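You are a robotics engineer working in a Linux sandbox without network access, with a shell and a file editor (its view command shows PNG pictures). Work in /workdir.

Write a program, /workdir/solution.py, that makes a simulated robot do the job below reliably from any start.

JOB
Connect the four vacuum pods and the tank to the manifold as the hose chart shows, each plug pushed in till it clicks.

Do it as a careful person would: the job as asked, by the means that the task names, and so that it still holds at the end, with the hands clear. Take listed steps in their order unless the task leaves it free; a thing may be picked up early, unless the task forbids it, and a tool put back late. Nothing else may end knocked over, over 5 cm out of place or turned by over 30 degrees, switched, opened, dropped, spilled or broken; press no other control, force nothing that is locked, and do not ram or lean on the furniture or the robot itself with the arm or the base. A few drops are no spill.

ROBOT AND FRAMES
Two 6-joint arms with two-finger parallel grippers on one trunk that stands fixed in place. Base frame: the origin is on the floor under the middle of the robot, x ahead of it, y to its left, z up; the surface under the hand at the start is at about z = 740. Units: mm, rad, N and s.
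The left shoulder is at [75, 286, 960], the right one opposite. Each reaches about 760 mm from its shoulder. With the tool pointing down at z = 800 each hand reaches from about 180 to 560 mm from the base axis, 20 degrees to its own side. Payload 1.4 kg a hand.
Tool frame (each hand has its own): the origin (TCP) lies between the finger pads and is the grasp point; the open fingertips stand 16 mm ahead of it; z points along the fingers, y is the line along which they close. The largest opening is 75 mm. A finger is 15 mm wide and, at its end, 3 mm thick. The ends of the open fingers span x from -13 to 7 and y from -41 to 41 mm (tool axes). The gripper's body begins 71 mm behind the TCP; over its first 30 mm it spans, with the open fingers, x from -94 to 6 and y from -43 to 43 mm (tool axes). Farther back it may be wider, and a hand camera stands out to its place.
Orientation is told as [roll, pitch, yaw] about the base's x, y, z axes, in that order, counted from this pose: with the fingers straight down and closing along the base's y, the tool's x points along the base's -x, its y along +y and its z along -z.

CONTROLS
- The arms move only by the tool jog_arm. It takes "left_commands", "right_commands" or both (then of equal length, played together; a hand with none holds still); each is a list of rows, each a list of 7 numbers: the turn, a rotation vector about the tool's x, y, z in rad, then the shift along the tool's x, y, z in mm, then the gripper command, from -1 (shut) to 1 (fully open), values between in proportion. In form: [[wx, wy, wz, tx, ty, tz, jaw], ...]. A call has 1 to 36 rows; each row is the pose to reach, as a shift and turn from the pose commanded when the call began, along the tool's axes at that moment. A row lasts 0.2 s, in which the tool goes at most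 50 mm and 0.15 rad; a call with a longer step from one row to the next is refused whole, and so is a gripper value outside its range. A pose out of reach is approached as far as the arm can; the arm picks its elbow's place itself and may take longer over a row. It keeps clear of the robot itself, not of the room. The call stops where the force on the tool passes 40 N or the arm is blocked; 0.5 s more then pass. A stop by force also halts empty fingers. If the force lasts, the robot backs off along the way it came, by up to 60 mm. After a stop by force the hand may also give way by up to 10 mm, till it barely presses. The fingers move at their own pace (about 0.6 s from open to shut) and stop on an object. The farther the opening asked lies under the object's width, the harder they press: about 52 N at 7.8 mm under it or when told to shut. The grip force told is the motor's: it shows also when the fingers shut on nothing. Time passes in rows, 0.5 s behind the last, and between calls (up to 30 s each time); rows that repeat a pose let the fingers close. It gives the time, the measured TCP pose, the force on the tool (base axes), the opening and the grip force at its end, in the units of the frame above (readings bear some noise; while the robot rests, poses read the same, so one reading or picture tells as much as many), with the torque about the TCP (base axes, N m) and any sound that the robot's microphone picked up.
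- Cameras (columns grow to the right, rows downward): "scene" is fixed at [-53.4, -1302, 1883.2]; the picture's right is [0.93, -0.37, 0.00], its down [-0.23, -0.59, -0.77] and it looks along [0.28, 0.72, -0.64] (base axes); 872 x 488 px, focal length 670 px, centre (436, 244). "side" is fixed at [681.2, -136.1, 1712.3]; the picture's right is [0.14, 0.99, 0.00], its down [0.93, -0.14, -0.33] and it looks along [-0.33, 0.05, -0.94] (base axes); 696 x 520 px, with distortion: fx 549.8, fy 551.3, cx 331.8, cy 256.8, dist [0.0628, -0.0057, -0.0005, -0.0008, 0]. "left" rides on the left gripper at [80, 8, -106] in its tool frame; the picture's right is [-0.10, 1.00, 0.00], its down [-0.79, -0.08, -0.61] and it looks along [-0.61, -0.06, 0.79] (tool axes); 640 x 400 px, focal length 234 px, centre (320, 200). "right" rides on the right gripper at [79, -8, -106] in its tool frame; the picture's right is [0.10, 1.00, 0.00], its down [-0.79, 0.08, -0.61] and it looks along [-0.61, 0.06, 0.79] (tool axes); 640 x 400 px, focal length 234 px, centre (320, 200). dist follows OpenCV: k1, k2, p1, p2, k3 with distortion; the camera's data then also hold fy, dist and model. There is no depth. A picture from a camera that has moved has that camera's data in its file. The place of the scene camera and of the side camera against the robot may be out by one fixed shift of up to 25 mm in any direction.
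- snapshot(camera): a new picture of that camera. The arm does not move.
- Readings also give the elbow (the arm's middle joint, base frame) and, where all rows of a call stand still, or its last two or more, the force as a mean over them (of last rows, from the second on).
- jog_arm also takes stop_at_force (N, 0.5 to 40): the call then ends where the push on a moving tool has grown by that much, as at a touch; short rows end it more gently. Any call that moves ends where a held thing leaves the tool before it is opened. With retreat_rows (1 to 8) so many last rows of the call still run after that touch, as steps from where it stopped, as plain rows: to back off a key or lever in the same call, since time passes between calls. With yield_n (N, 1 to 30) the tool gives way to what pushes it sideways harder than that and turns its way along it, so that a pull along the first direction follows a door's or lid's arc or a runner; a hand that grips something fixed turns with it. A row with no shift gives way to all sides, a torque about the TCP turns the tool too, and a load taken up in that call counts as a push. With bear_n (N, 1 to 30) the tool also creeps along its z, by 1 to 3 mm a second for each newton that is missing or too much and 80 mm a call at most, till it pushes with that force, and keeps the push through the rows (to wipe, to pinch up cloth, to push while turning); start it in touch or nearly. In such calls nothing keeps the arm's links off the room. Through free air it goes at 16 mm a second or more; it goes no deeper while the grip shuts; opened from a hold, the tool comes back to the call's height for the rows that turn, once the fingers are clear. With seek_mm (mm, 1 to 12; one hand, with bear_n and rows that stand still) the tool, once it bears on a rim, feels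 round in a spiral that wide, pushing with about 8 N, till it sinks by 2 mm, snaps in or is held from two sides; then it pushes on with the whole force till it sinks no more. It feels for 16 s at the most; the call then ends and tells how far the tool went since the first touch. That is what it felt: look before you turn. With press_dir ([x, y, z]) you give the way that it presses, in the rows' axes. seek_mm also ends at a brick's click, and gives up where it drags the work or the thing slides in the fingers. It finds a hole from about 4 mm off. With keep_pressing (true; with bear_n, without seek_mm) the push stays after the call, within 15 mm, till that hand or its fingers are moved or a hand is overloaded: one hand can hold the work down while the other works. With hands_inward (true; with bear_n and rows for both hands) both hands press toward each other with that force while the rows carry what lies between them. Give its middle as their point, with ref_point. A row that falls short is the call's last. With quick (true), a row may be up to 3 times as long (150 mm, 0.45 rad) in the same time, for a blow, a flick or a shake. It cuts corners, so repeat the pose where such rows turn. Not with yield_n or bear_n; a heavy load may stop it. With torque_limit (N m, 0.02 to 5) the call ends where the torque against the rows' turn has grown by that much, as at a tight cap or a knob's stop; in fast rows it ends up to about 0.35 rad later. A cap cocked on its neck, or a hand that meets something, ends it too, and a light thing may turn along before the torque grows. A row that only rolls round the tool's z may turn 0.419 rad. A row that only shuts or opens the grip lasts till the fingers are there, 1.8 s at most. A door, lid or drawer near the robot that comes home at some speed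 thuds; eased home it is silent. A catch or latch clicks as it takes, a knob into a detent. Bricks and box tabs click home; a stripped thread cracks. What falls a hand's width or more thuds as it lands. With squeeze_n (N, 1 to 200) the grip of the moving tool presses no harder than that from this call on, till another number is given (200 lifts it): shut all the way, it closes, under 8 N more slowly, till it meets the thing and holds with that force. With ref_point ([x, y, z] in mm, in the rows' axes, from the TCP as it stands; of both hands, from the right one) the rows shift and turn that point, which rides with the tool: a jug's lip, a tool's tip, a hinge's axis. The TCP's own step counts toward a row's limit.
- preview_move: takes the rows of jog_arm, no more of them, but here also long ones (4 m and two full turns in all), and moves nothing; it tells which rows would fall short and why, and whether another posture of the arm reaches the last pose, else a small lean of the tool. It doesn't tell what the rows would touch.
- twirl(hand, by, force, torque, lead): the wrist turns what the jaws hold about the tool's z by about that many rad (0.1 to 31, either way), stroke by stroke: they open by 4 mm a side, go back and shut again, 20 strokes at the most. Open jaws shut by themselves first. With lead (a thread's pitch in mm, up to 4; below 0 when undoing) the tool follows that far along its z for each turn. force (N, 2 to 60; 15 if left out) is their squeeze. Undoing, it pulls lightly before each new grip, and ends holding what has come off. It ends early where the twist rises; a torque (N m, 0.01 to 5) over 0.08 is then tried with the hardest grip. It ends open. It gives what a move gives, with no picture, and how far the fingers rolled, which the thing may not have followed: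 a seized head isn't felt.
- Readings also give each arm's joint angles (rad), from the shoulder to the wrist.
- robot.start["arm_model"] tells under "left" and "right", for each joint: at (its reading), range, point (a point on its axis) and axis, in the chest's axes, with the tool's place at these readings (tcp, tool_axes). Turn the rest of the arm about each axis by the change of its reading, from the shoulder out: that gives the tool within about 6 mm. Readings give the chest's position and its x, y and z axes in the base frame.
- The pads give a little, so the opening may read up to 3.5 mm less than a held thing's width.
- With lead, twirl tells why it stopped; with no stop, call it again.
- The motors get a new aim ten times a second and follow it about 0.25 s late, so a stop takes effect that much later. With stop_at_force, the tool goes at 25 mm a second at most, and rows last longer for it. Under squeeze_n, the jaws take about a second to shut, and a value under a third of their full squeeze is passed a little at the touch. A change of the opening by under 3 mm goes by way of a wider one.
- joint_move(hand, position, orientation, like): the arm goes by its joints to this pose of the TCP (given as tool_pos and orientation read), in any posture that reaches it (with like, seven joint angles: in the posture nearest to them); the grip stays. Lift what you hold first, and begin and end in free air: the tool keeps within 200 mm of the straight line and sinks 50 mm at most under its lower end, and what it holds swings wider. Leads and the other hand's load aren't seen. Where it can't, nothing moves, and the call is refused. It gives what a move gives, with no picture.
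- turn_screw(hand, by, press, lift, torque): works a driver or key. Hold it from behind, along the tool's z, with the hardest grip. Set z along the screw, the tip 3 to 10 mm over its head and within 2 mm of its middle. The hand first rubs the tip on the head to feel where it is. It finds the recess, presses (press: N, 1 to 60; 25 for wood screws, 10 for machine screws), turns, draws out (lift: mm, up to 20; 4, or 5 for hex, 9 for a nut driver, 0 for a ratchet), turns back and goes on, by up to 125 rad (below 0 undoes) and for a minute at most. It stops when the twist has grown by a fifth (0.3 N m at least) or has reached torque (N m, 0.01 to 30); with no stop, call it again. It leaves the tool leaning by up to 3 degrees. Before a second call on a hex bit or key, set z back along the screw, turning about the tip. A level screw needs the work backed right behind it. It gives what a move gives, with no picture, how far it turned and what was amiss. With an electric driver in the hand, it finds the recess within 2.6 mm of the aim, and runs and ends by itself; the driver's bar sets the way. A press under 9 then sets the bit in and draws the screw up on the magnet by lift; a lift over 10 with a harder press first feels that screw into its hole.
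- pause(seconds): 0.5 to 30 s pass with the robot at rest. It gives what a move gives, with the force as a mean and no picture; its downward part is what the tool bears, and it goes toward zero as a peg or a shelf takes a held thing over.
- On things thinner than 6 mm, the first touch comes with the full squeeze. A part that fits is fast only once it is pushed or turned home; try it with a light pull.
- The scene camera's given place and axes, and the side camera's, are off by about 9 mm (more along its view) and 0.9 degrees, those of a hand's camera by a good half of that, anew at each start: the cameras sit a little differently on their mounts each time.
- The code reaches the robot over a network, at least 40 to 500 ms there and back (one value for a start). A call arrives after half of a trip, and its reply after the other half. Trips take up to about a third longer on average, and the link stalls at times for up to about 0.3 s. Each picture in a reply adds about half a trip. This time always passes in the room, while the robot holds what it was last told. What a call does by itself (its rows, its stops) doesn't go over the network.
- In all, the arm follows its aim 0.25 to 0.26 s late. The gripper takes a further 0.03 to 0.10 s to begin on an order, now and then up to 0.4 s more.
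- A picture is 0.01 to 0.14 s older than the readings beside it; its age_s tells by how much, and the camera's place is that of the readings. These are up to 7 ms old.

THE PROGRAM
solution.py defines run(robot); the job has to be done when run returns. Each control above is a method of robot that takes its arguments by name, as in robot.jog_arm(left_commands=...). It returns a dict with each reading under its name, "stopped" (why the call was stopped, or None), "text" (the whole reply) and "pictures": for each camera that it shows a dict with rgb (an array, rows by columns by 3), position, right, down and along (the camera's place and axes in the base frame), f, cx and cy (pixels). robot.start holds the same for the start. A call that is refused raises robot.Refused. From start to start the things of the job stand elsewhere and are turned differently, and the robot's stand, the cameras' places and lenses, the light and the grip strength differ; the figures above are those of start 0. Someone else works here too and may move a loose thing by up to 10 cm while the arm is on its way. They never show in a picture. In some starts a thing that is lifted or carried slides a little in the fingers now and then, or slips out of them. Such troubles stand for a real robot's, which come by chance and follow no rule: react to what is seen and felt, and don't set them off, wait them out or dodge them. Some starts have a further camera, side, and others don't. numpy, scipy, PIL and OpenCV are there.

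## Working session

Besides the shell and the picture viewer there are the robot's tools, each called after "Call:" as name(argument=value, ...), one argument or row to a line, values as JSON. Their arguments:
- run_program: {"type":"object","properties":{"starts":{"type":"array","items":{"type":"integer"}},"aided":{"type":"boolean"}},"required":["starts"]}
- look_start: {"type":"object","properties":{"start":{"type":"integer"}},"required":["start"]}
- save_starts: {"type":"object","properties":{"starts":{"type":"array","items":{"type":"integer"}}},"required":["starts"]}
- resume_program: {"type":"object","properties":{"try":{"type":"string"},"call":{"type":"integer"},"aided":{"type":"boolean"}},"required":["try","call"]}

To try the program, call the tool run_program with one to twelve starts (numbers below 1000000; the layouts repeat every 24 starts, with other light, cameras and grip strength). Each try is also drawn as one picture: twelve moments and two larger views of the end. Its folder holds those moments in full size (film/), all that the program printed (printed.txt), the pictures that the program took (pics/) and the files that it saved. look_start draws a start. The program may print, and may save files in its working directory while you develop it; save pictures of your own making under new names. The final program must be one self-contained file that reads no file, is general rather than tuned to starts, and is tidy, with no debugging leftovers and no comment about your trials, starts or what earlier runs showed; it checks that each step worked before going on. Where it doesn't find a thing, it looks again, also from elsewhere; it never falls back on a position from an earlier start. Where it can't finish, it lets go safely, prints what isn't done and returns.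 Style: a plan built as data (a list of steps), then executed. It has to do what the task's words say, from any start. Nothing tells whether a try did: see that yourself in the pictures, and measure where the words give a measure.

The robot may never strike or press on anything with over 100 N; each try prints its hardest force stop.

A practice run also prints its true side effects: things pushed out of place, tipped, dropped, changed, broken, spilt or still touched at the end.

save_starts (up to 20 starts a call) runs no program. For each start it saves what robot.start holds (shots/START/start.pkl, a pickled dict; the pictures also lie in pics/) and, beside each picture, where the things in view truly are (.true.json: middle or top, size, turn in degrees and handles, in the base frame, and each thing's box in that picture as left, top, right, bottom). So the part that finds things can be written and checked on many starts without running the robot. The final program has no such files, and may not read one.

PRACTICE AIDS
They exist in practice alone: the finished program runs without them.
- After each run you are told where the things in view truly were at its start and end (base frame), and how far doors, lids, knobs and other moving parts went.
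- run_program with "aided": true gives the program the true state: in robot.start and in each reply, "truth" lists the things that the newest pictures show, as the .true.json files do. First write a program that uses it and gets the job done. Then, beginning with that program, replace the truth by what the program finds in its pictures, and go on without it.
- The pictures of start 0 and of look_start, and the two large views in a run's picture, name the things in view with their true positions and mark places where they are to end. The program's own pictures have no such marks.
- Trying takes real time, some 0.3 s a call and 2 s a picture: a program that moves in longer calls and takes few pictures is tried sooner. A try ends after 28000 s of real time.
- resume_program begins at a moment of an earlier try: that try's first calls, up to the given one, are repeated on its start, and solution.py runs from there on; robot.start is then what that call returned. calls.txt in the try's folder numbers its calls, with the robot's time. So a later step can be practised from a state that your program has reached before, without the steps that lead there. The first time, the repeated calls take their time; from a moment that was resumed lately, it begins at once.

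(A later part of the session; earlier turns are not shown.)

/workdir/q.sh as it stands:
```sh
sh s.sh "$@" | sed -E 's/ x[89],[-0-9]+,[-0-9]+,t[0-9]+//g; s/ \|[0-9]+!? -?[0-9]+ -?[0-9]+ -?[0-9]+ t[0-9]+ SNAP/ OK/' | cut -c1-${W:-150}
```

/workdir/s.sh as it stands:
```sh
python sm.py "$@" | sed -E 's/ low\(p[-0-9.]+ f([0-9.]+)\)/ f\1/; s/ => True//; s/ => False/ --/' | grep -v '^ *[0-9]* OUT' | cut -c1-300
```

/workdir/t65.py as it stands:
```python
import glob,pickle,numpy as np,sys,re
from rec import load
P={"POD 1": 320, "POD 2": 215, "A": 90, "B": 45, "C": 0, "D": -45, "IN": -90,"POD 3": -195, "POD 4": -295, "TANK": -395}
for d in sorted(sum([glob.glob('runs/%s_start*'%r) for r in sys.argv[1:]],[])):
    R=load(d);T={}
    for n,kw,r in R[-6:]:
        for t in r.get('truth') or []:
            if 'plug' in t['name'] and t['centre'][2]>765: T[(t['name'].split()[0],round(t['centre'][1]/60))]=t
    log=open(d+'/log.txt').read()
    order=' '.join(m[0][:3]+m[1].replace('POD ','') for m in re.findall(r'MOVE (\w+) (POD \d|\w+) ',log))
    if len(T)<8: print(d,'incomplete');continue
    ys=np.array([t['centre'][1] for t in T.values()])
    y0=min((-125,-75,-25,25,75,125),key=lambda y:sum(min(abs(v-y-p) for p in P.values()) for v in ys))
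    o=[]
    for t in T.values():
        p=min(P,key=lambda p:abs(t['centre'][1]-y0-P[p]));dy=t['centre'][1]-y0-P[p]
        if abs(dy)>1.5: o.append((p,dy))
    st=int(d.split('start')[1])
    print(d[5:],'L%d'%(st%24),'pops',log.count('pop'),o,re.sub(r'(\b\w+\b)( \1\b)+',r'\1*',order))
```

Call:
run_program(
  starts=[121,123,124,125,129,132,134,137,138,139,142,143],
  aided=true,
)

```text
start 121: the program ran to its end; ended at 692 s after 484 calls; force stops 3, the hardest at 41 N; side effects: none; picture: runs/036_start121/film.png
truly, at the start (base frame, mm): red hose middle [320.0, 62.0, 747.0]; red hose plug middle [379.0, 317.0, 747.0], turned 80.0 degrees; red hose plug middle [263.0, -194.0, 747.0], turned -96.0 degrees; yellow hose middle [235.0, -84.0, 744.0]; yellow hose plug middle [206.0, 176.0, 747.0], turned 34.0 degrees; yellow hose plug middle [264.0, -345.0, 747.0], turned 155.0 degrees; green hose middle [366.0, -62.0, 744.0]; green hose plug middle [372.0, 199.0, 747.0], turned 100.0 degrees; green hose plug middle [363.0, -324.0, 747.0], turned 71.0 degrees; blue hose middle [333.0, -34.0, 744.0]; blue hose plug middle [315.0, 227.0, 747.0], turned 73.0 degrees; blue hose plug middle [320.0, -294.0, 747.0], turned 120.0 degrees; black hose middle [277.0, 89.0, 745.0]; black hose plug middle [279.0, 345.0, 747.0], turned 168.0 degrees; black hose plug middle [351.0, -158.0, 751.0], turned 22.0 degrees; hose chart middle [632.0, -49.0, 873.0], turned -78.0 degrees
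truly, at the end (base frame, mm): red hose middle [299.0, -87.0, 757.0]; red hose plug middle [406.0, 65.0, 771.0], turned 38.0 degrees; red hose plug middle [406.0, -220.0, 771.0], turned 165.0 degrees; yellow hose middle [286.0, 158.0, 756.0]; yellow hose plug middle [407.0, 295.0, 772.0], turned 25.0 degrees; yellow hose plug middle [407.0, 20.0, 772.0], turned -105.0 degrees; green hose middle [298.0, -175.0, 761.0]; green hose plug middle [407.0, -25.0, 772.0], turned 81.0 degrees; green hose plug middle [407.0, -320.0, 772.0], turned -153.0 degrees; blue hose middle [294.0, 37.0, 755.0]; blue hose plug middle [407.0, 190.0, 772.0], turned 50.0 degrees; blue hose plug middle [407.0, -71.0, 772.0], turned 81.0 degrees; black hose middle [306.0, -235.0, 764.0]; black hose plug middle [406.0, -114.0, 771.0], turned 87.0 degrees; black hose plug middle [407.0, -419.0, 772.0], turned 88.0 degrees

start 123: the program ran to its end; ended at 748 s after 524 calls; force stops 1, the hardest at 48 N; side effects: none; picture: runs/036_start123/film.png
truly, at the start (base frame, mm): red hose middle [305.0, -66.0, 744.0]; red hose plug middle [292.0, 196.0, 747.0], turned 98.0 degrees; red hose plug middle [318.0, -327.0, 747.0], turned 85.0 degrees; yellow hose middle [242.0, -136.0, 744.0]; yellow hose plug middle [184.0, 120.0, 747.0], turned 26.0 degrees; yellow hose plug middle [299.0, -391.0, 747.0], turned 160.0 degrees; green hose middle [378.0, -47.0, 744.0]; green hose plug middle [393.0, 214.0, 747.0], turned 90.0 degrees; green hose plug middle [368.0, -309.0, 747.0], turned 97.0 degrees; blue hose middle [361.0, 156.0, 745.0]; blue hose plug middle [338.0, 417.0, 747.0], turned 103.0 degrees; blue hose plug middle [396.0, -103.0, 748.0], turned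 -78.0 degrees; black hose middle [323.0, 152.0, 744.0]; black hose plug middle [302.0, 413.0, 747.0], turned 134.0 degrees; black hose plug middle [343.0, -109.0, 747.0], turned 65.0 degrees; hose chart middle [647.0, 43.0, 873.0], turned -85.0 degrees
truly, at the end (base frame, mm): red hose middle [290.0, -40.0, 755.0]; red hose plug middle [407.0, 115.0, 772.0], turned -43.0 degrees; red hose plug middle [407.0, -170.0, 772.0], turned 120.0 degrees; yellow hose middle [285.0, 209.0, 756.0]; yellow hose plug middle [407.0, 345.0, 772.0], turned -73.0 degrees; yellow hose plug middle [407.0, 70.0, 772.0], turned -139.0 degrees; green hose middle [297.0, -135.0, 754.0]; green hose plug middle [406.0, 26.0, 771.0], turned 36.0 degrees; green hose plug middle [407.0, -270.0, 772.0], turned -118.0 degrees; blue hose middle [302.0, 73.0, 759.0]; blue hose plug middle [407.0, 240.0, 772.0], turned 88.0 degrees; blue hose plug middle [406.0, -21.0, 772.0], turned -178.0 degrees; black hose middle [298.0, -202.0, 762.0]; black hose plug middle [407.0, -65.0, 772.0], turned -83.0 degrees; black hose plug middle [407.0, -370.0, 772.0], turned -97.0 degrees

start 124: the program ran to its end; ended at 1001 s after 606 calls; force stops 0; side effects: none; picture: runs/036_start124/film.png
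truly, at the start (base frame, mm): red hose middle [395.0, -195.0, 744.0]; red hose plug middle [395.0, 67.0, 747.0], turned 88.0 degrees; red hose plug middle [392.0, -456.0, 747.0], turned 85.0 degrees; yellow hose middle [237.0, -223.0, 744.0]; yellow hose plug middle [250.0, 38.0, 747.0], turned 10.0 degrees; yellow hose plug middle [225.0, -484.0, 747.0], turned 145.0 degrees; green hose middle [427.0, -72.0, 744.0]; green hose plug middle [426.0, 190.0, 747.0], turned 127.0 degrees; green hose plug middle [428.0, -333.0, 747.0], turned 63.0 degrees; blue hose middle [359.0, -73.0, 744.0]; blue hose plug middle [362.0, 188.0, 747.0], turned 94.0 degrees; blue hose plug middle [329.0, -332.0, 747.0], turned 83.0 degrees; black hose middle [274.0, 2.0, 744.0]; black hose plug middle [256.0, 263.0, 747.0], turned 132.0 degrees; black hose plug middle [292.0, -259.0, 747.0], turned 66.0 degrees; hose chart middle [701.0, -158.0, 873.0], turned -80.0 degrees
truly, at the end (base frame, mm): red hose middle [338.0, -127.0, 755.0]; red hose plug middle [457.0, 15.0, 772.0], turned 51.0 degrees; red hose plug middle [457.0, -270.0, 772.0], turned 132.0 degrees; yellow hose middle [335.0, 108.0, 756.0]; yellow hose plug middle [457.0, 245.0, 772.0], turned 48.0 degrees; yellow hose plug middle [457.0, -30.0, 772.0], turned -110.0 degrees; green hose middle [340.0, -223.0, 753.0]; green hose plug middle [457.0, -75.0, 772.0], turned 35.0 degrees; green hose plug middle [457.0, -370.0, 771.0], turned -176.0 degrees; blue hose middle [334.0, 9.0, 755.0]; blue hose plug middle [457.0, 140.0, 772.0], turned 4.0 degrees; blue hose plug middle [457.0, -120.0, 772.0], turned 99.0 degrees; black hose middle [341.0, -316.0, 758.0]; black hose plug middle [457.0, -165.0, 772.0],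 turned -9.0 degrees; black hose plug middle [457.0, -470.0, 772.0], turned -95.0 degrees

start 125: the program ran to its end; ended at 774 s after 554 calls; force stops 0; side effects: none; picture: runs/036_start125/film.png
truly, at the start (base frame, mm): red hose middle [396.0, -44.0, 747.0]; red hose plug middle [379.0, 216.0, 749.0], turned -169.0 degrees; red hose plug middle [384.0, -305.0, 748.0], turned -8.0 degrees; yellow hose middle [440.0, -181.0, 745.0]; yellow hose plug middle [493.0, 75.0, 748.0], turned -103.0 degrees; yellow hose plug middle [383.0, -437.0, 747.0], turned 73.0 degrees; green hose middle [475.0, -49.0, 744.0]; green hose plug middle [478.0, 213.0, 747.0], turned 99.0 degrees; green hose plug middle [472.0, -311.0, 747.0], turned 64.0 degrees; blue hose middle [405.0, 99.0, 744.0]; blue hose plug middle [382.0, 359.0, 747.0], turned 76.0 degrees; blue hose plug middle [427.0, -162.0, 747.0], turned 98.0 degrees; black hose middle [383.0, 113.0, 746.0]; black hose plug middle [432.0, 370.0, 747.0], turned -60.0 degrees; black hose plug middle [340.0, -145.0, 747.0], turned 148.0 degrees
truly, at the end (base frame, mm): red hose middle [391.0, -14.0, 758.0]; red hose plug middle [506.0, 115.0, 771.0], turned 89.0 degrees; red hose plug middle [507.0, -170.0, 771.0], turned 90.0 degrees; yellow hose middle [412.0, 186.0, 763.0]; yellow hose plug middle [506.0, 344.0, 772.0], turned -142.0 degrees; yellow hose plug middle [506.0, 70.0, 771.0], turned 90.0 degrees; green hose middle [391.0, -122.0, 753.0]; green hose plug middle [507.0, 25.0, 771.0], turned -54.0 degrees; green hose plug middle [507.0, -270.0, 771.0], turned -169.0 degrees; blue hose middle [395.0, 125.0, 757.0]; blue hose plug middle [506.0, 241.0, 771.0], turned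 67.0 degrees; blue hose plug middle [507.0, -20.0, 772.0], turned -123.0 degrees; black hose middle [428.0, -185.0, 761.0]; black hose plug middle [507.0, -65.0, 772.0], turned -83.0 degrees; black hose plug middle [507.0, -370.0, 771.0], turned -119.0 degrees

start 129: the program ran to its end; ended at 994 s after 603 calls; force stops 0; side effects: none; picture: runs/036_start129/film.png
truly, at the start (base frame, mm): red hose middle [363.0, -112.0, 744.0]; red hose plug middle [367.0, 148.0, 747.0], turned -177.0 degrees; red hose plug middle [343.0, -373.0, 747.0], turned 111.0 degrees; yellow hose middle [367.0, -81.0, 746.0]; yellow hose plug middle [288.0, 168.0, 747.0], turned 65.0 degrees; yellow hose plug middle [424.0, -336.0, 747.0], turned 104.0 degrees; green hose middle [477.0, -57.0, 744.0]; green hose plug middle [470.0, 205.0, 747.0], turned 132.0 degrees; green hose plug middle [485.0, -319.0, 747.0], turned 62.0 degrees; blue hose middle [420.0, 88.0, 744.0]; blue hose plug middle [427.0, 350.0, 747.0], turned 83.0 degrees; blue hose plug middle [419.0, -174.0, 747.0], turned 109.0 degrees; black hose middle [342.0, 71.0, 746.0]; black hose plug middle [368.0, 331.0, 747.0], turned 112.0 degrees; black hose plug middle [314.0, -189.0, 747.0], turned 73.0 degrees
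truly, at the end (base frame, mm): red hose middle [387.0, -76.0, 756.0]; red hose plug middle [507.0, 65.0, 772.0], turned -80.0 degrees; red hose plug middle [507.0, -220.0, 772.0], turned -167.0 degrees; yellow hose middle [402.0, 123.0, 758.0]; yellow hose plug middle [506.0, 295.0, 772.0], turned 56.0 degrees; yellow hose plug middle [507.0, 20.0, 772.0], turned -87.0 degrees; green hose middle [402.0, -148.0, 755.0]; green hose plug middle [506.0, -24.0, 771.0], turned -8.0 degrees; green hose plug middle [507.0, -320.0, 772.0], turned 170.0 degrees; blue hose middle [388.0, 48.0, 753.0]; blue hose plug middle [507.0, 190.0, 772.0], turned 83.0 degrees; blue hose plug middle [507.0, -70.0, 772.0], turned -125.0 degrees; black hose middle [391.0, -265.0, 756.0]; black hose plug middle [507.0, -115.0, 772.0], turned 168.0 degrees; black hose plug middle [507.0, -420.0, 772.0], turned -115.0 degrees

start 132: the program ran to its end; ended at 689 s after 450 calls; force stops 0; side effects: none; picture: runs/036_start132/film.png
truly, at the start (base frame, mm): red hose middle [340.0, -79.0, 744.0]; red hose plug middle [333.0, 183.0, 747.0], turned 106.0 degrees; red hose plug middle [337.0, -340.0, 747.0], turned 88.0 degrees; yellow hose middle [220.0, -78.0, 744.0]; yellow hose plug middle [199.0, 183.0, 747.0], turned 18.0 degrees; yellow hose plug middle [241.0, -339.0, 747.0], turned 152.0 degrees; green hose middle [427.0, -51.0, 744.0]; green hose plug middle [426.0, 211.0, 747.0], turned 130.0 degrees; green hose plug middle [429.0, -312.0, 747.0], turned 61.0 degrees; blue hose middle [361.0, 46.0, 744.0]; blue hose plug middle [353.0, 307.0, 747.0], turned 171.0 degrees; blue hose plug middle [354.0, -215.0, 747.0], turned 158.0 degrees; black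 hose middle [287.0, 74.0, 744.0]; black hose plug middle [265.0, 335.0, 747.0], turned 133.0 degrees; black hose plug middle [310.0, -187.0, 747.0], turned 67.0 degrees
truly, at the end (base frame, mm): red hose middle [344.0, -31.0, 754.0]; red hose plug middle [456.0, 116.0, 772.0], turned -77.0 degrees; red hose plug middle [457.0, -170.0, 772.0], turned -152.0 degrees; yellow hose middle [335.0, 208.0, 757.0]; yellow hose plug middle [457.0, 345.0, 772.0], turned 66.0 degrees; yellow hose plug middle [457.0, 70.0, 772.0], turned -97.0 degrees; green hose middle [344.0, -125.0, 754.0]; green hose plug middle [456.0, 25.0, 771.0], turned 71.0 degrees; green hose plug middle [457.0, -270.0, 771.0], turned -179.0 degrees; blue hose middle [334.0, 113.0, 754.0]; blue hose plug middle [457.0, 240.0, 772.0], turned 79.0 degrees; blue hose plug middle [457.0, -20.0, 772.0], turned 161.0 degrees; black hose middle [345.0, -204.0, 758.0]; black hose plug middle [457.0, -65.0, 771.0], turned -20.0 degrees; black hose plug middle [457.0, -370.0, 772.0], turned -117.0 degrees

start 134: the program ran to its end; ended at 831 s after 469 calls; force stops 0; side effects: none; picture: runs/036_start134/film.png
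truly, at the start (base frame, mm): red hose middle [389.0, -106.0, 746.0]; red hose plug middle [458.0, 146.0, 748.0], turned -107.0 degrees; red hose plug middle [333.0, -362.0, 747.0], turned 82.0 degrees; yellow hose middle [273.0, -38.0, 744.0]; yellow hose plug middle [267.0, 224.0, 747.0], turned 15.0 degrees; yellow hose plug middle [280.0, -300.0, 747.0], turned 149.0 degrees; green hose middle [421.0, 10.0, 744.0]; green hose plug middle [408.0, 271.0, 747.0], turned 91.0 degrees; green hose plug middle [405.0, -250.0, 747.0], turned 53.0 degrees; blue hose middle [354.0, 82.0, 744.0]; blue hose plug middle [339.0, 343.0, 747.0], turned 82.0 degrees; blue hose plug middle [386.0, -177.0, 748.0], turned -80.0 degrees; black hose middle [402.0, 136.0, 754.0]; black hose plug middle [367.0, 390.0, 747.0], turned 168.0 degrees; black hose plug middle [506.0, -85.0, 811.0], turned 90.0 degrees; hose chart middle [699.0, 98.0, 873.0], turned -82.0 degrees
truly, at the end (base frame, mm): red hose middle [347.0, -5.0, 755.0]; red hose plug middle [457.0, 165.0, 772.0], turned 84.0 degrees; red hose plug middle [457.0, -120.0, 772.0], turned 136.0 degrees; yellow hose middle [335.0, 258.0, 755.0]; yellow hose plug middle [457.0, 395.0, 771.0], turned -2.0 degrees; yellow hose plug middle [457.0, 120.0, 772.0], turned -105.0 degrees; green hose middle [352.0, -53.0, 755.0]; green hose plug middle [457.0, 76.0, 772.0], turned 99.0 degrees; green hose plug middle [457.0, -220.0, 772.0], turned 175.0 degrees; blue hose middle [342.0, 153.0, 756.0]; blue hose plug middle [457.0, 290.0, 772.0], turned 71.0 degrees; blue hose plug middle [456.0, 29.0, 773.0], turned -21.0 degrees; black hose middle [361.0, -133.0, 764.0]; black hose plug middle [457.0, -14.0, 772.0], turned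 73.0 degrees; black hose plug middle [457.0, -319.0, 772.0], turned 133.0 degrees

start 137: the program ran to its end; ended at 1507 s after 1180 calls; force stops 2, the hardest at 57 N; side effects: none; picture: runs/036_start137/film.png
truly, at the start (base frame, mm): red hose middle [378.0, -8.0, 744.0]; red hose plug middle [438.0, 246.0, 747.0], turned 122.0 degrees; red hose plug middle [319.0, -263.0, 747.0], turned 140.0 degrees; yellow hose middle [286.0, -233.0, 744.0]; yellow hose plug middle [303.0, 28.0, 747.0], turned 72.0 degrees; yellow hose plug middle [274.0, -494.0, 747.0], turned 115.0 degrees; green hose middle [412.0, -167.0, 744.0]; green hose plug middle [434.0, 94.0, 747.0], turned 118.0 degrees; green hose plug middle [391.0, -428.0, 747.0], turned 62.0 degrees; blue hose middle [366.0, -15.0, 746.0]; blue hose plug middle [346.0, 245.0, 747.0], turned 64.0 degrees; blue hose plug middle [388.0, -276.0, 747.0], turned 109.0 degrees; black hose middle [264.0, -102.0, 746.0]; black hose plug middle [251.0, 159.0, 747.0], turned 124.0 degrees; black hose plug middle [307.0, -360.0, 748.0], turned -77.0 degrees; hose chart middle [694.0, -159.0, 873.0], turned -81.0 degrees
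truly, at the end (base frame, mm): red hose middle [339.0, -126.0, 752.0]; red hose plug middle [456.0, 15.0, 771.0], turned 30.0 degrees; red hose plug middle [456.0, -270.0, 771.0], turned 180.0 degrees; yellow hose middle [345.0, -118.0, 768.0]; yellow hose plug middle [457.0, -30.0, 772.0], turned 20.0 degrees; yellow hose plug middle [394.0, -53.0, 756.0], turned 109.0 degrees; green hose middle [338.0, -225.0, 755.0]; green hose plug middle [456.0, -76.0, 771.0], turned 8.0 degrees; green hose plug middle [456.0, -370.0, 771.0], turned 178.0 degrees; blue hose middle [333.0, 7.0, 754.0]; blue hose plug middle [456.0, 140.0, 771.0], turned 20.0 degrees; blue hose plug middle [456.0, -120.0, 771.0], turned -178.0 degrees; black hose middle [374.0, -282.0, 771.0]; black hose plug middle [456.0, -165.0, 771.0], turned -86.0 degrees; black hose plug middle [455.0, -468.0, 772.0], turned -119.0 degrees

start 138: the program ran to its end; ended at 779 s after 440 calls; force stops 0; side effects: none; picture: runs/036_start138/film.png
truly, at the start (base frame, mm): red hose middle [335.0, -54.0, 745.0]; red hose plug middle [294.0, 200.0, 748.0], turned -179.0 degrees; red hose plug middle [452.0, -281.0, 751.0], turned 39.0 degrees; yellow hose middle [267.0, -128.0, 744.0]; yellow hose plug middle [249.0, 133.0, 747.0], turned 17.0 degrees; yellow hose plug middle [284.0, -390.0, 747.0], turned 151.0 degrees; green hose middle [466.0, -174.0, 744.0]; green hose plug middle [451.0, 87.0, 747.0], turned 118.0 degrees; green hose plug middle [486.0, -434.0, 747.0], turned 106.0 degrees; blue hose middle [428.0, -37.0, 746.0]; blue hose plug middle [418.0, 218.0, 747.0], turned 41.0 degrees; blue hose plug middle [506.0, -284.0, 748.0], turned -69.0 degrees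; black hose middle [373.0, -191.0, 746.0]; black hose plug middle [350.0, 69.0, 747.0], turned 102.0 degrees; black hose plug middle [399.0, -451.0, 747.0], turned 90.0 degrees
truly, at the end (base frame, mm): red hose middle [388.0, -127.0, 755.0]; red hose plug middle [507.0, 15.0, 772.0], turned 90.0 degrees; red hose plug middle [507.0, -270.0, 772.0], turned 90.0 degrees; yellow hose middle [385.0, 108.0, 756.0]; yellow hose plug middle [506.0, 245.0, 771.0], turned 26.0 degrees; yellow hose plug middle [507.0, -30.0, 771.0], turned -130.0 degrees; green hose middle [390.0, -222.0, 756.0]; green hose plug middle [507.0, -75.0, 772.0], turned -44.0 degrees; green hose plug middle [507.0, -370.0, 772.0], turned -108.0 degrees; blue hose middle [403.0, -30.0, 758.0]; blue hose plug middle [506.0, 139.0, 772.0], turned 85.0 degrees; blue hose plug middle [506.0, -121.0, 772.0], turned -155.0 degrees; black hose middle [396.0, -301.0, 758.0]; black hose plug middle [507.0, -165.0, 772.0], turned 91.0 degrees; black hose plug middle [507.0, -469.0, 772.0], turned -139.0 degrees

start 139: the program ran to its end; ended at 578 s after 426 calls; force stops 0; side effects: none; picture: runs/036_start139/film.png
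truly, at the start (base frame, mm): red hose middle [332.0, -83.0, 744.0]; red hose plug middle [335.0, 179.0, 747.0], turned 91.0 degrees; red hose plug middle [330.0, -345.0, 747.0], turned 85.0 degrees; yellow hose middle [227.0, -100.0, 744.0]; yellow hose plug middle [217.0, 161.0, 747.0], turned 15.0 degrees; yellow hose plug middle [236.0, -362.0, 747.0], turned 150.0 degrees; green hose middle [415.0, -104.0, 746.0]; green hose plug middle [385.0, 155.0, 747.0], turned -64.0 degrees; green hose plug middle [415.0, -365.0, 747.0], turned 60.0 degrees; blue hose middle [374.0, -60.0, 744.0]; blue hose plug middle [373.0, 202.0, 747.0], turned 95.0 degrees; blue hose plug middle [375.0, -322.0, 747.0], turned 101.0 degrees; black hose middle [418.0, 8.0, 744.0]; black hose plug middle [434.0, 269.0, 747.0], turned 155.0 degrees; black hose plug middle [389.0, -251.0, 747.0], turned 95.0 degrees; hose chart middle [716.0, -154.0, 873.0], turned -84.0 degrees
truly, at the end (base frame, mm): red hose middle [338.0, -128.0, 755.0]; red hose plug middle [457.0, 15.0, 772.0], turned -45.0 degrees; red hose plug middle [457.0, -270.0, 772.0], turned -96.0 degrees; yellow hose middle [335.0, 108.0, 756.0]; yellow hose plug middle [456.0, 245.0, 771.0], turned 13.0 degrees; yellow hose plug middle [457.0, -30.0, 771.0], turned -149.0 degrees; green hose middle [340.0, -225.0, 758.0]; green hose plug middle [457.0, -75.0, 772.0], turned -3.0 degrees; green hose plug middle [457.0, -370.0, 772.0], turned -75.0 degrees; blue hose middle [340.0, -11.0, 755.0]; blue hose plug middle [457.0, 140.0, 772.0], turned 84.0 degrees; blue hose plug middle [457.0, -121.0, 772.0], turned 82.0 degrees; black hose middle [362.0, -282.0, 760.0]; black hose plug middle [457.0, -164.0, 772.0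], turned -16.0 degrees; black hose plug middle [457.0, -469.0, 772.0], turned -98.0 degrees

start 142: the program ran to its end; ended at 691 s after 480 calls; force stops 0; side effects: none; picture: runs/036_start142/film.png
truly, at the start (base frame, mm): red hose middle [322.0, -102.0, 745.0]; red hose plug middle [353.0, 157.0, 747.0], turned 98.0 degrees; red hose plug middle [267.0, -356.0, 748.0], turned -112.0 degrees; yellow hose middle [288.0, -175.0, 744.0]; yellow hose plug middle [262.0, 85.0, 747.0], turned 62.0 degrees; yellow hose plug middle [318.0, -435.0, 747.0], turned 135.0 degrees; green hose middle [427.0, -53.0, 745.0]; green hose plug middle [385.0, 204.0, 748.0], turned -72.0 degrees; green hose plug middle [441.0, -314.0, 747.0], turned 40.0 degrees; blue hose middle [405.0, 81.0, 744.0]; blue hose plug middle [450.0, 339.0, 747.0], turned -145.0 degrees; blue hose plug middle [365.0, -177.0, 747.0], turned 99.0 degrees; black hose middle [312.0, 56.0, 745.0]; black hose plug middle [354.0, 314.0, 747.0], turned 93.0 degrees; black hose plug middle [239.0, -193.0, 748.0], turned -117.0 degrees
truly, at the end (base frame, mm): red hose middle [337.0, -79.0, 756.0]; red hose plug middle [457.0, 65.0, 772.0], turned 21.0 degrees; red hose plug middle [457.0, -220.0, 772.0], turned 130.0 degrees; yellow hose middle [335.0, 158.0, 757.0]; yellow hose plug middle [457.0, 295.0, 772.0], turned 85.0 degrees; yellow hose plug middle [456.0, 20.0, 771.0], turned -165.0 degrees; green hose middle [340.0, -170.0, 755.0]; green hose plug middle [457.0, -25.0, 772.0], turned -20.0 degrees; green hose plug middle [457.0, -320.0, 772.0], turned -120.0 degrees; blue hose middle [334.0, 65.0, 753.0]; blue hose plug middle [457.0, 190.0, 772.0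], turned 55.0 degrees; blue hose plug middle [457.0, -70.0, 771.0], turned -148.0 degrees; black hose middle [341.0, -266.0, 757.0]; black hose plug middle [457.0, -115.0, 772.0], turned -43.0 degrees; black hose plug middle [457.0, -420.0, 772.0], turned -111.0 degrees

start 143: the program ran to its end; ended at 727 s after 491 calls; force stops 0; side effects: none; picture: runs/036_start143/film.png
truly, at the start (base frame, mm): red hose middle [288.0, -16.0, 744.0]; red hose plug middle [261.0, 244.0, 747.0], turned 98.0 degrees; red hose plug middle [315.0, -277.0, 747.0], turned 91.0 degrees; yellow hose middle [200.0, 57.0, 744.0]; yellow hose plug middle [213.0, 318.0, 747.0], turned 10.0 degrees; yellow hose plug middle [186.0, -205.0, 747.0], turned 144.0 degrees; green hose middle [378.0, 106.0, 744.0]; green hose plug middle [370.0, 368.0, 747.0], turned 132.0 degrees; green hose plug middle [386.0, -156.0, 747.0], turned 62.0 degrees; blue hose middle [312.0, 212.0, 744.0]; blue hose plug middle [300.0, 473.0, 747.0], turned 54.0 degrees; blue hose plug middle [324.0, -50.0, 747.0], turned 118.0 degrees; black hose middle [236.0, 172.0, 744.0]; black hose plug middle [225.0, 434.0, 747.0], turned 130.0 degrees; black hose plug middle [247.0, -89.0, 747.0], turned 65.0 degrees; hose chart middle [634.0, 139.0, 873.0], turned -83.0 degrees
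truly, at the end (base frame, mm): red hose middle [288.0, 73.0, 756.0]; red hose plug middle [407.0, 215.0, 772.0], turned 64.0 degrees; red hose plug middle [407.0, -70.0, 771.0], turned -143.0 degrees; yellow hose middle [286.0, 308.0, 758.0]; yellow hose plug middle [406.0, 445.0, 771.0], turned 90.0 degrees; yellow hose plug middle [407.0, 170.0, 772.0], turned 90.0 degrees; green hose middle [290.0, -23.0, 755.0]; green hose plug middle [407.0, 125.0, 772.0], turned 53.0 degrees; green hose plug middle [407.0, -170.0, 771.0], turned 153.0 degrees; blue hose middle [286.0, 218.0, 754.0]; blue hose plug middle [406.0, 340.0, 772.0], turned 13.0 degrees; blue hose plug middle [407.0, 80.0, 772.0], turned -107.0 degrees; black hose middle [291.0, -116.0, 758.0]; black hose plug middle [407.0, 35.0, 772.0], turned -80.0 degrees; black hose plug middle [407.0, -270.0, 772.0], turned 156.0 degrees
```

```bash
cd /workdir; python t65.py 036; W=140 sh q.sh 036_start137; python t67.py 036 | grep "gap 135"
```

```text
036_start121 L1 pops 0 [] gre4 greC red3 redA blu2 bluD* blaTANK blaIN bluD* yel1* yelB
036_start123 L3 pops 0 [] gre4 greC bluD blu2 bluD blaTANK redA red3 blaTANK* blaIN yel1* yelB*
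036_start124 L4 pops 0 [] gre4 greC redA red3* blu2 red3 bluD* blaTANK blaIN yel1* yelB*
036_start125 L5 pops 0 [] gre4 greC yel1 blu2 bluD yel1 bluD yelB yel1 bluD blaTANK* blaIN redA red3 redA
036_start129 L9 pops 0 [] gre4 greC bluD blu2 yel1* yelB redA red3 blaTANK blaIN*
036_start132 L12 pops 0 [] gre4 greC blu2 bluD redA red3 blaTANK* blaIN yel1* yelB
036_start134 L14 pops 0 [] gre4 greC blaTANK redA red3 blu2 bluD blaTANK blaIN bluD* yel1 yelB bluD*
036_start137 L17 pops 3 [('TANK', 2.0)] gre4 greC red3 redA blu2 bluD* yel1* yelB blaTANK blaIN yel1* blaIN yelB* yel1*
036_start138 L18 pops 0 [] gre4 greC* blu2 greC bluD blaTANK blaIN red3 redA yel1* yelB
036_start139 L19 pops 0 [] blaTANK blaIN gre4 greC blu2 bluD red3 redA yel1* yelB
036_start142 L22 pops 0 [] gre4 greC redA red3 bluD blu2* blaTANK* yel1 blaTANK blaIN yel1* yelB
036_start143 L23 pops 0 [] gre4 greC bluD blu2 redA red3 redA blaTANK* blaIN yel1* yelB*
== 036_start137
21@28 green POD 4 R f0.85 g14.3 off1.36 OK
49@69 green C R f0.82 g13.8 off1.31 OK
74@103 red POD 3 R f0.82 g13.9 off2.28 OK
102@144 red A L f0.91 g14.5 off-0.4 OK
127@178 blue POD 2 L f0.91 g14.4 off-0.5 OK
155@217 blue D R f0.58 THUD, STOPF g15.8 off-6.6 SNARED low(p1.2 f0.86) BRUSH STOPF MISS --
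188@258 blue D R Piece LAY f0.54 --
201@278 blue D R Piece LAY f0.85 g4.60 --
217@301 blue D R f0.84 g14.0 off0.46 OK
242@336 yellow POD 1 R LAY f0.94 g13.9 off-8.6 --
259@363 yellow POD 1 L f0.94 g14.3 off-0.2 OK
284@396 yellow B L f0.88 g14.3 off-1.9 OK
309@432 black TANK R f0.84 g14.1 off1.93 OK
334@467 black IN R f0.49 g13.8 off-5.7 RE-3.0 MISS POP MISS OK
381@522 yellow POD 1 R Piece LAY low:None --
397@541 yellow POD 1 R Piece LAY f0.88 g4.10 --
419@567 yellow POD 1 R Piece LAY f0.89 g3.80 --
441@593 yellow POD 1 R Piece LAY f0.91 --
457@613 yellow POD 1 R Piece LAY f0.88 g3.50 --
479@639 yellow POD 1 R Piece LAY low:None --
495@659 yellow POD 1 R Piece LAY high:None --
509@676 yellow POD 1 R Piece LAY low:None --
525@695 yellow POD 1 R Piece LAY high:None --
539@712 yellow POD 1 R Piece LAY high:None --
553@729 yellow POD 1 R Piece LAY high:None --
570@751 yellow POD 1 R Piece LAY f0.89 g6.40 MISS MISS --
592@778 yellow POD 1 R Piece LAY f0.89 g3.10 --
614@804 yellow POD 1 R Piece LAY f0.89 g3.40 --
636@831 yellow POD 1 R Piece LAY low:None --
652@848 yellow POD 1 R Piece LAY f0.89 g4.40 --
674@874 yellow POD 1 R Piece LAY f0.89 g4.70 --
696@900 yellow POD 1 R Piece LAY f0.87 g4.10 --
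718@925 yellow POD 1 R Piece LAY f0.88 g4.50 --
740@951 yellow POD 1 R Piece LAY f0.88 g4.50 --
762@977 yellow POD 1 R Piece LAY f0.87 g4.90 --
787@1007 yellow POD 1 R Piece LAY low:None --
803@1035 yellow POD 1 R Piece LAY f0.87 g4.30 --
825@1060 yellow POD 1 R Piece LAY f0.89 g4.60 --
847@1086 yellow POD 1 R Piece LAY f0.89 g4.50 --
869@1112 yellow POD 1 R Piece LAY f0.83 g5.20 POP, --
900@1147 black IN R f0.89 g13.9 off3.53 OK
931@1184 yellow B R Piece LAY f0.87 g6.50 MISS MISS --
953@1213 yellow B R Piece LAY f0.90 g4.60 --
975@1244 yellow B R Piece LAY f0.89 g4.30 --
997@1271 yellow B R Piece LAY f0.91 g4.20 --
1019@1298 yellow B R Piece LAY f0.90 g2.60 --
1041@1324 yellow B R Piece LAY f0.90 g2.60 MISS --
1063@1350 yellow B R Piece LAY f0.88 g4.70 --
1085@1376 yellow B R LAY f0.51 g14.1 off-9.4 SNARED low(p-0.8 f0.46) BRUSH g0.00 --
1122@1419 yellow B R f0.88 g13.8 off1.04 OK
1153@1463 yellow POD 1 R Piece LAY f0.89 g4.40 --
1172@1488 yellow POD 1 R Piece LAY high:None --
job.execute(job.make_plan())
~~~~~~~~~~~^^^^^^^^^^^^^^^^^
 1180 1506 END ['POD 1'] 52
036/121 369 B in IN TANK gap 135 d 208 y -91 snap
036/123 409 B in IN TANK gap 135 d 211 y -86 snap
```

```bash
cd /workdir && ls && ls old | tail -20 && wc -l src/*.py
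```

```text
__pycache__
aq.py
arm1.py
build.py
calls.py
cand.pkl
cand2.pkl
cases.pkl
dbg.py
det.pkl
det2.py
detres.pkl
devlib.py
dirF.pkl
dircases.pkl
dist.pkl
edge2.pkl
edge3.pkl
edgefit.pkl
edit.py
ex.py
exp
grips.pkl
held.pkl
hg.py
hs.py
hs2.py
hv.py
hz.py
lay.pkl
lay.py
lay2.py
lg.py
lowfit0.pkl
lowfit1.pkl
lows.pkl
lows_small.pkl
mont.py
mv.py
names.py
nose.pkl
off.py
old
pf.py
ph0.pkl
ph1.pkl
pickrows.pkl
picks.pkl
pics
pieces.pkl
pk.py
pops.py
pq.py
pv.py
q.sh
raw.sh
reached.pkl
rec.py
runs
s.sh
seat.pkl
shots
sm.py
solution.py
src
start0
t1.py
t10.py
t11.py
t12.py
t13.py
t14.py
t15.py
t16.py
t17.py
t18.py
t19.py
t2.py
t20.py
t21.py
t22.py
t23.py
t24.py
t25.py
t26.py
t27.py
t28.py
t29.py
t3.py
t30.py
t31.py
t32.py
t33.py
t34.py
t35.py
t36.py
t37.py
t38.py
t39.py
t4.py
t40.py
t41.py
t42.py
t43.py
t44.py
t45.py
t46.py
t47.py
t48.py
t49.py
t5.py
t50.py
t51.py
t52.py
t53.py
t54.py
t55.py
t56.py
t57.py
t58.py
t59.py
t6.py
t60.py
t61.py
t62.py
t63.py
t64.py
t65.py
t66.py
t67.py
t68.py
t69.py
t7.py
t8.py
t9.py
top.py
tops.pkl
tp.py
tr.py
tv.py
v
vis.pkl
vis0.py
wrap1.py
z.py
obs0.pkl
obs6.pkl
pnp.py
src_023
src_024
src_025
src_026
src_028
src_030
src_032
src_033
src_033b
src_034
src_036
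t1.py
t2.py
t3.py
t4.py
t5.py
t6.py
   40 src/a_head.py
  128 src/b_arm.py
  182 src/c_view.py
  187 src/d_map.py
  306 src/e_plug.py
   30 src/f_chart.py
  102 src/g_body.py
  141 src/h_grasp.py
  216 src/i_bench.py
  471 src/j_job.py
 1803 total
```

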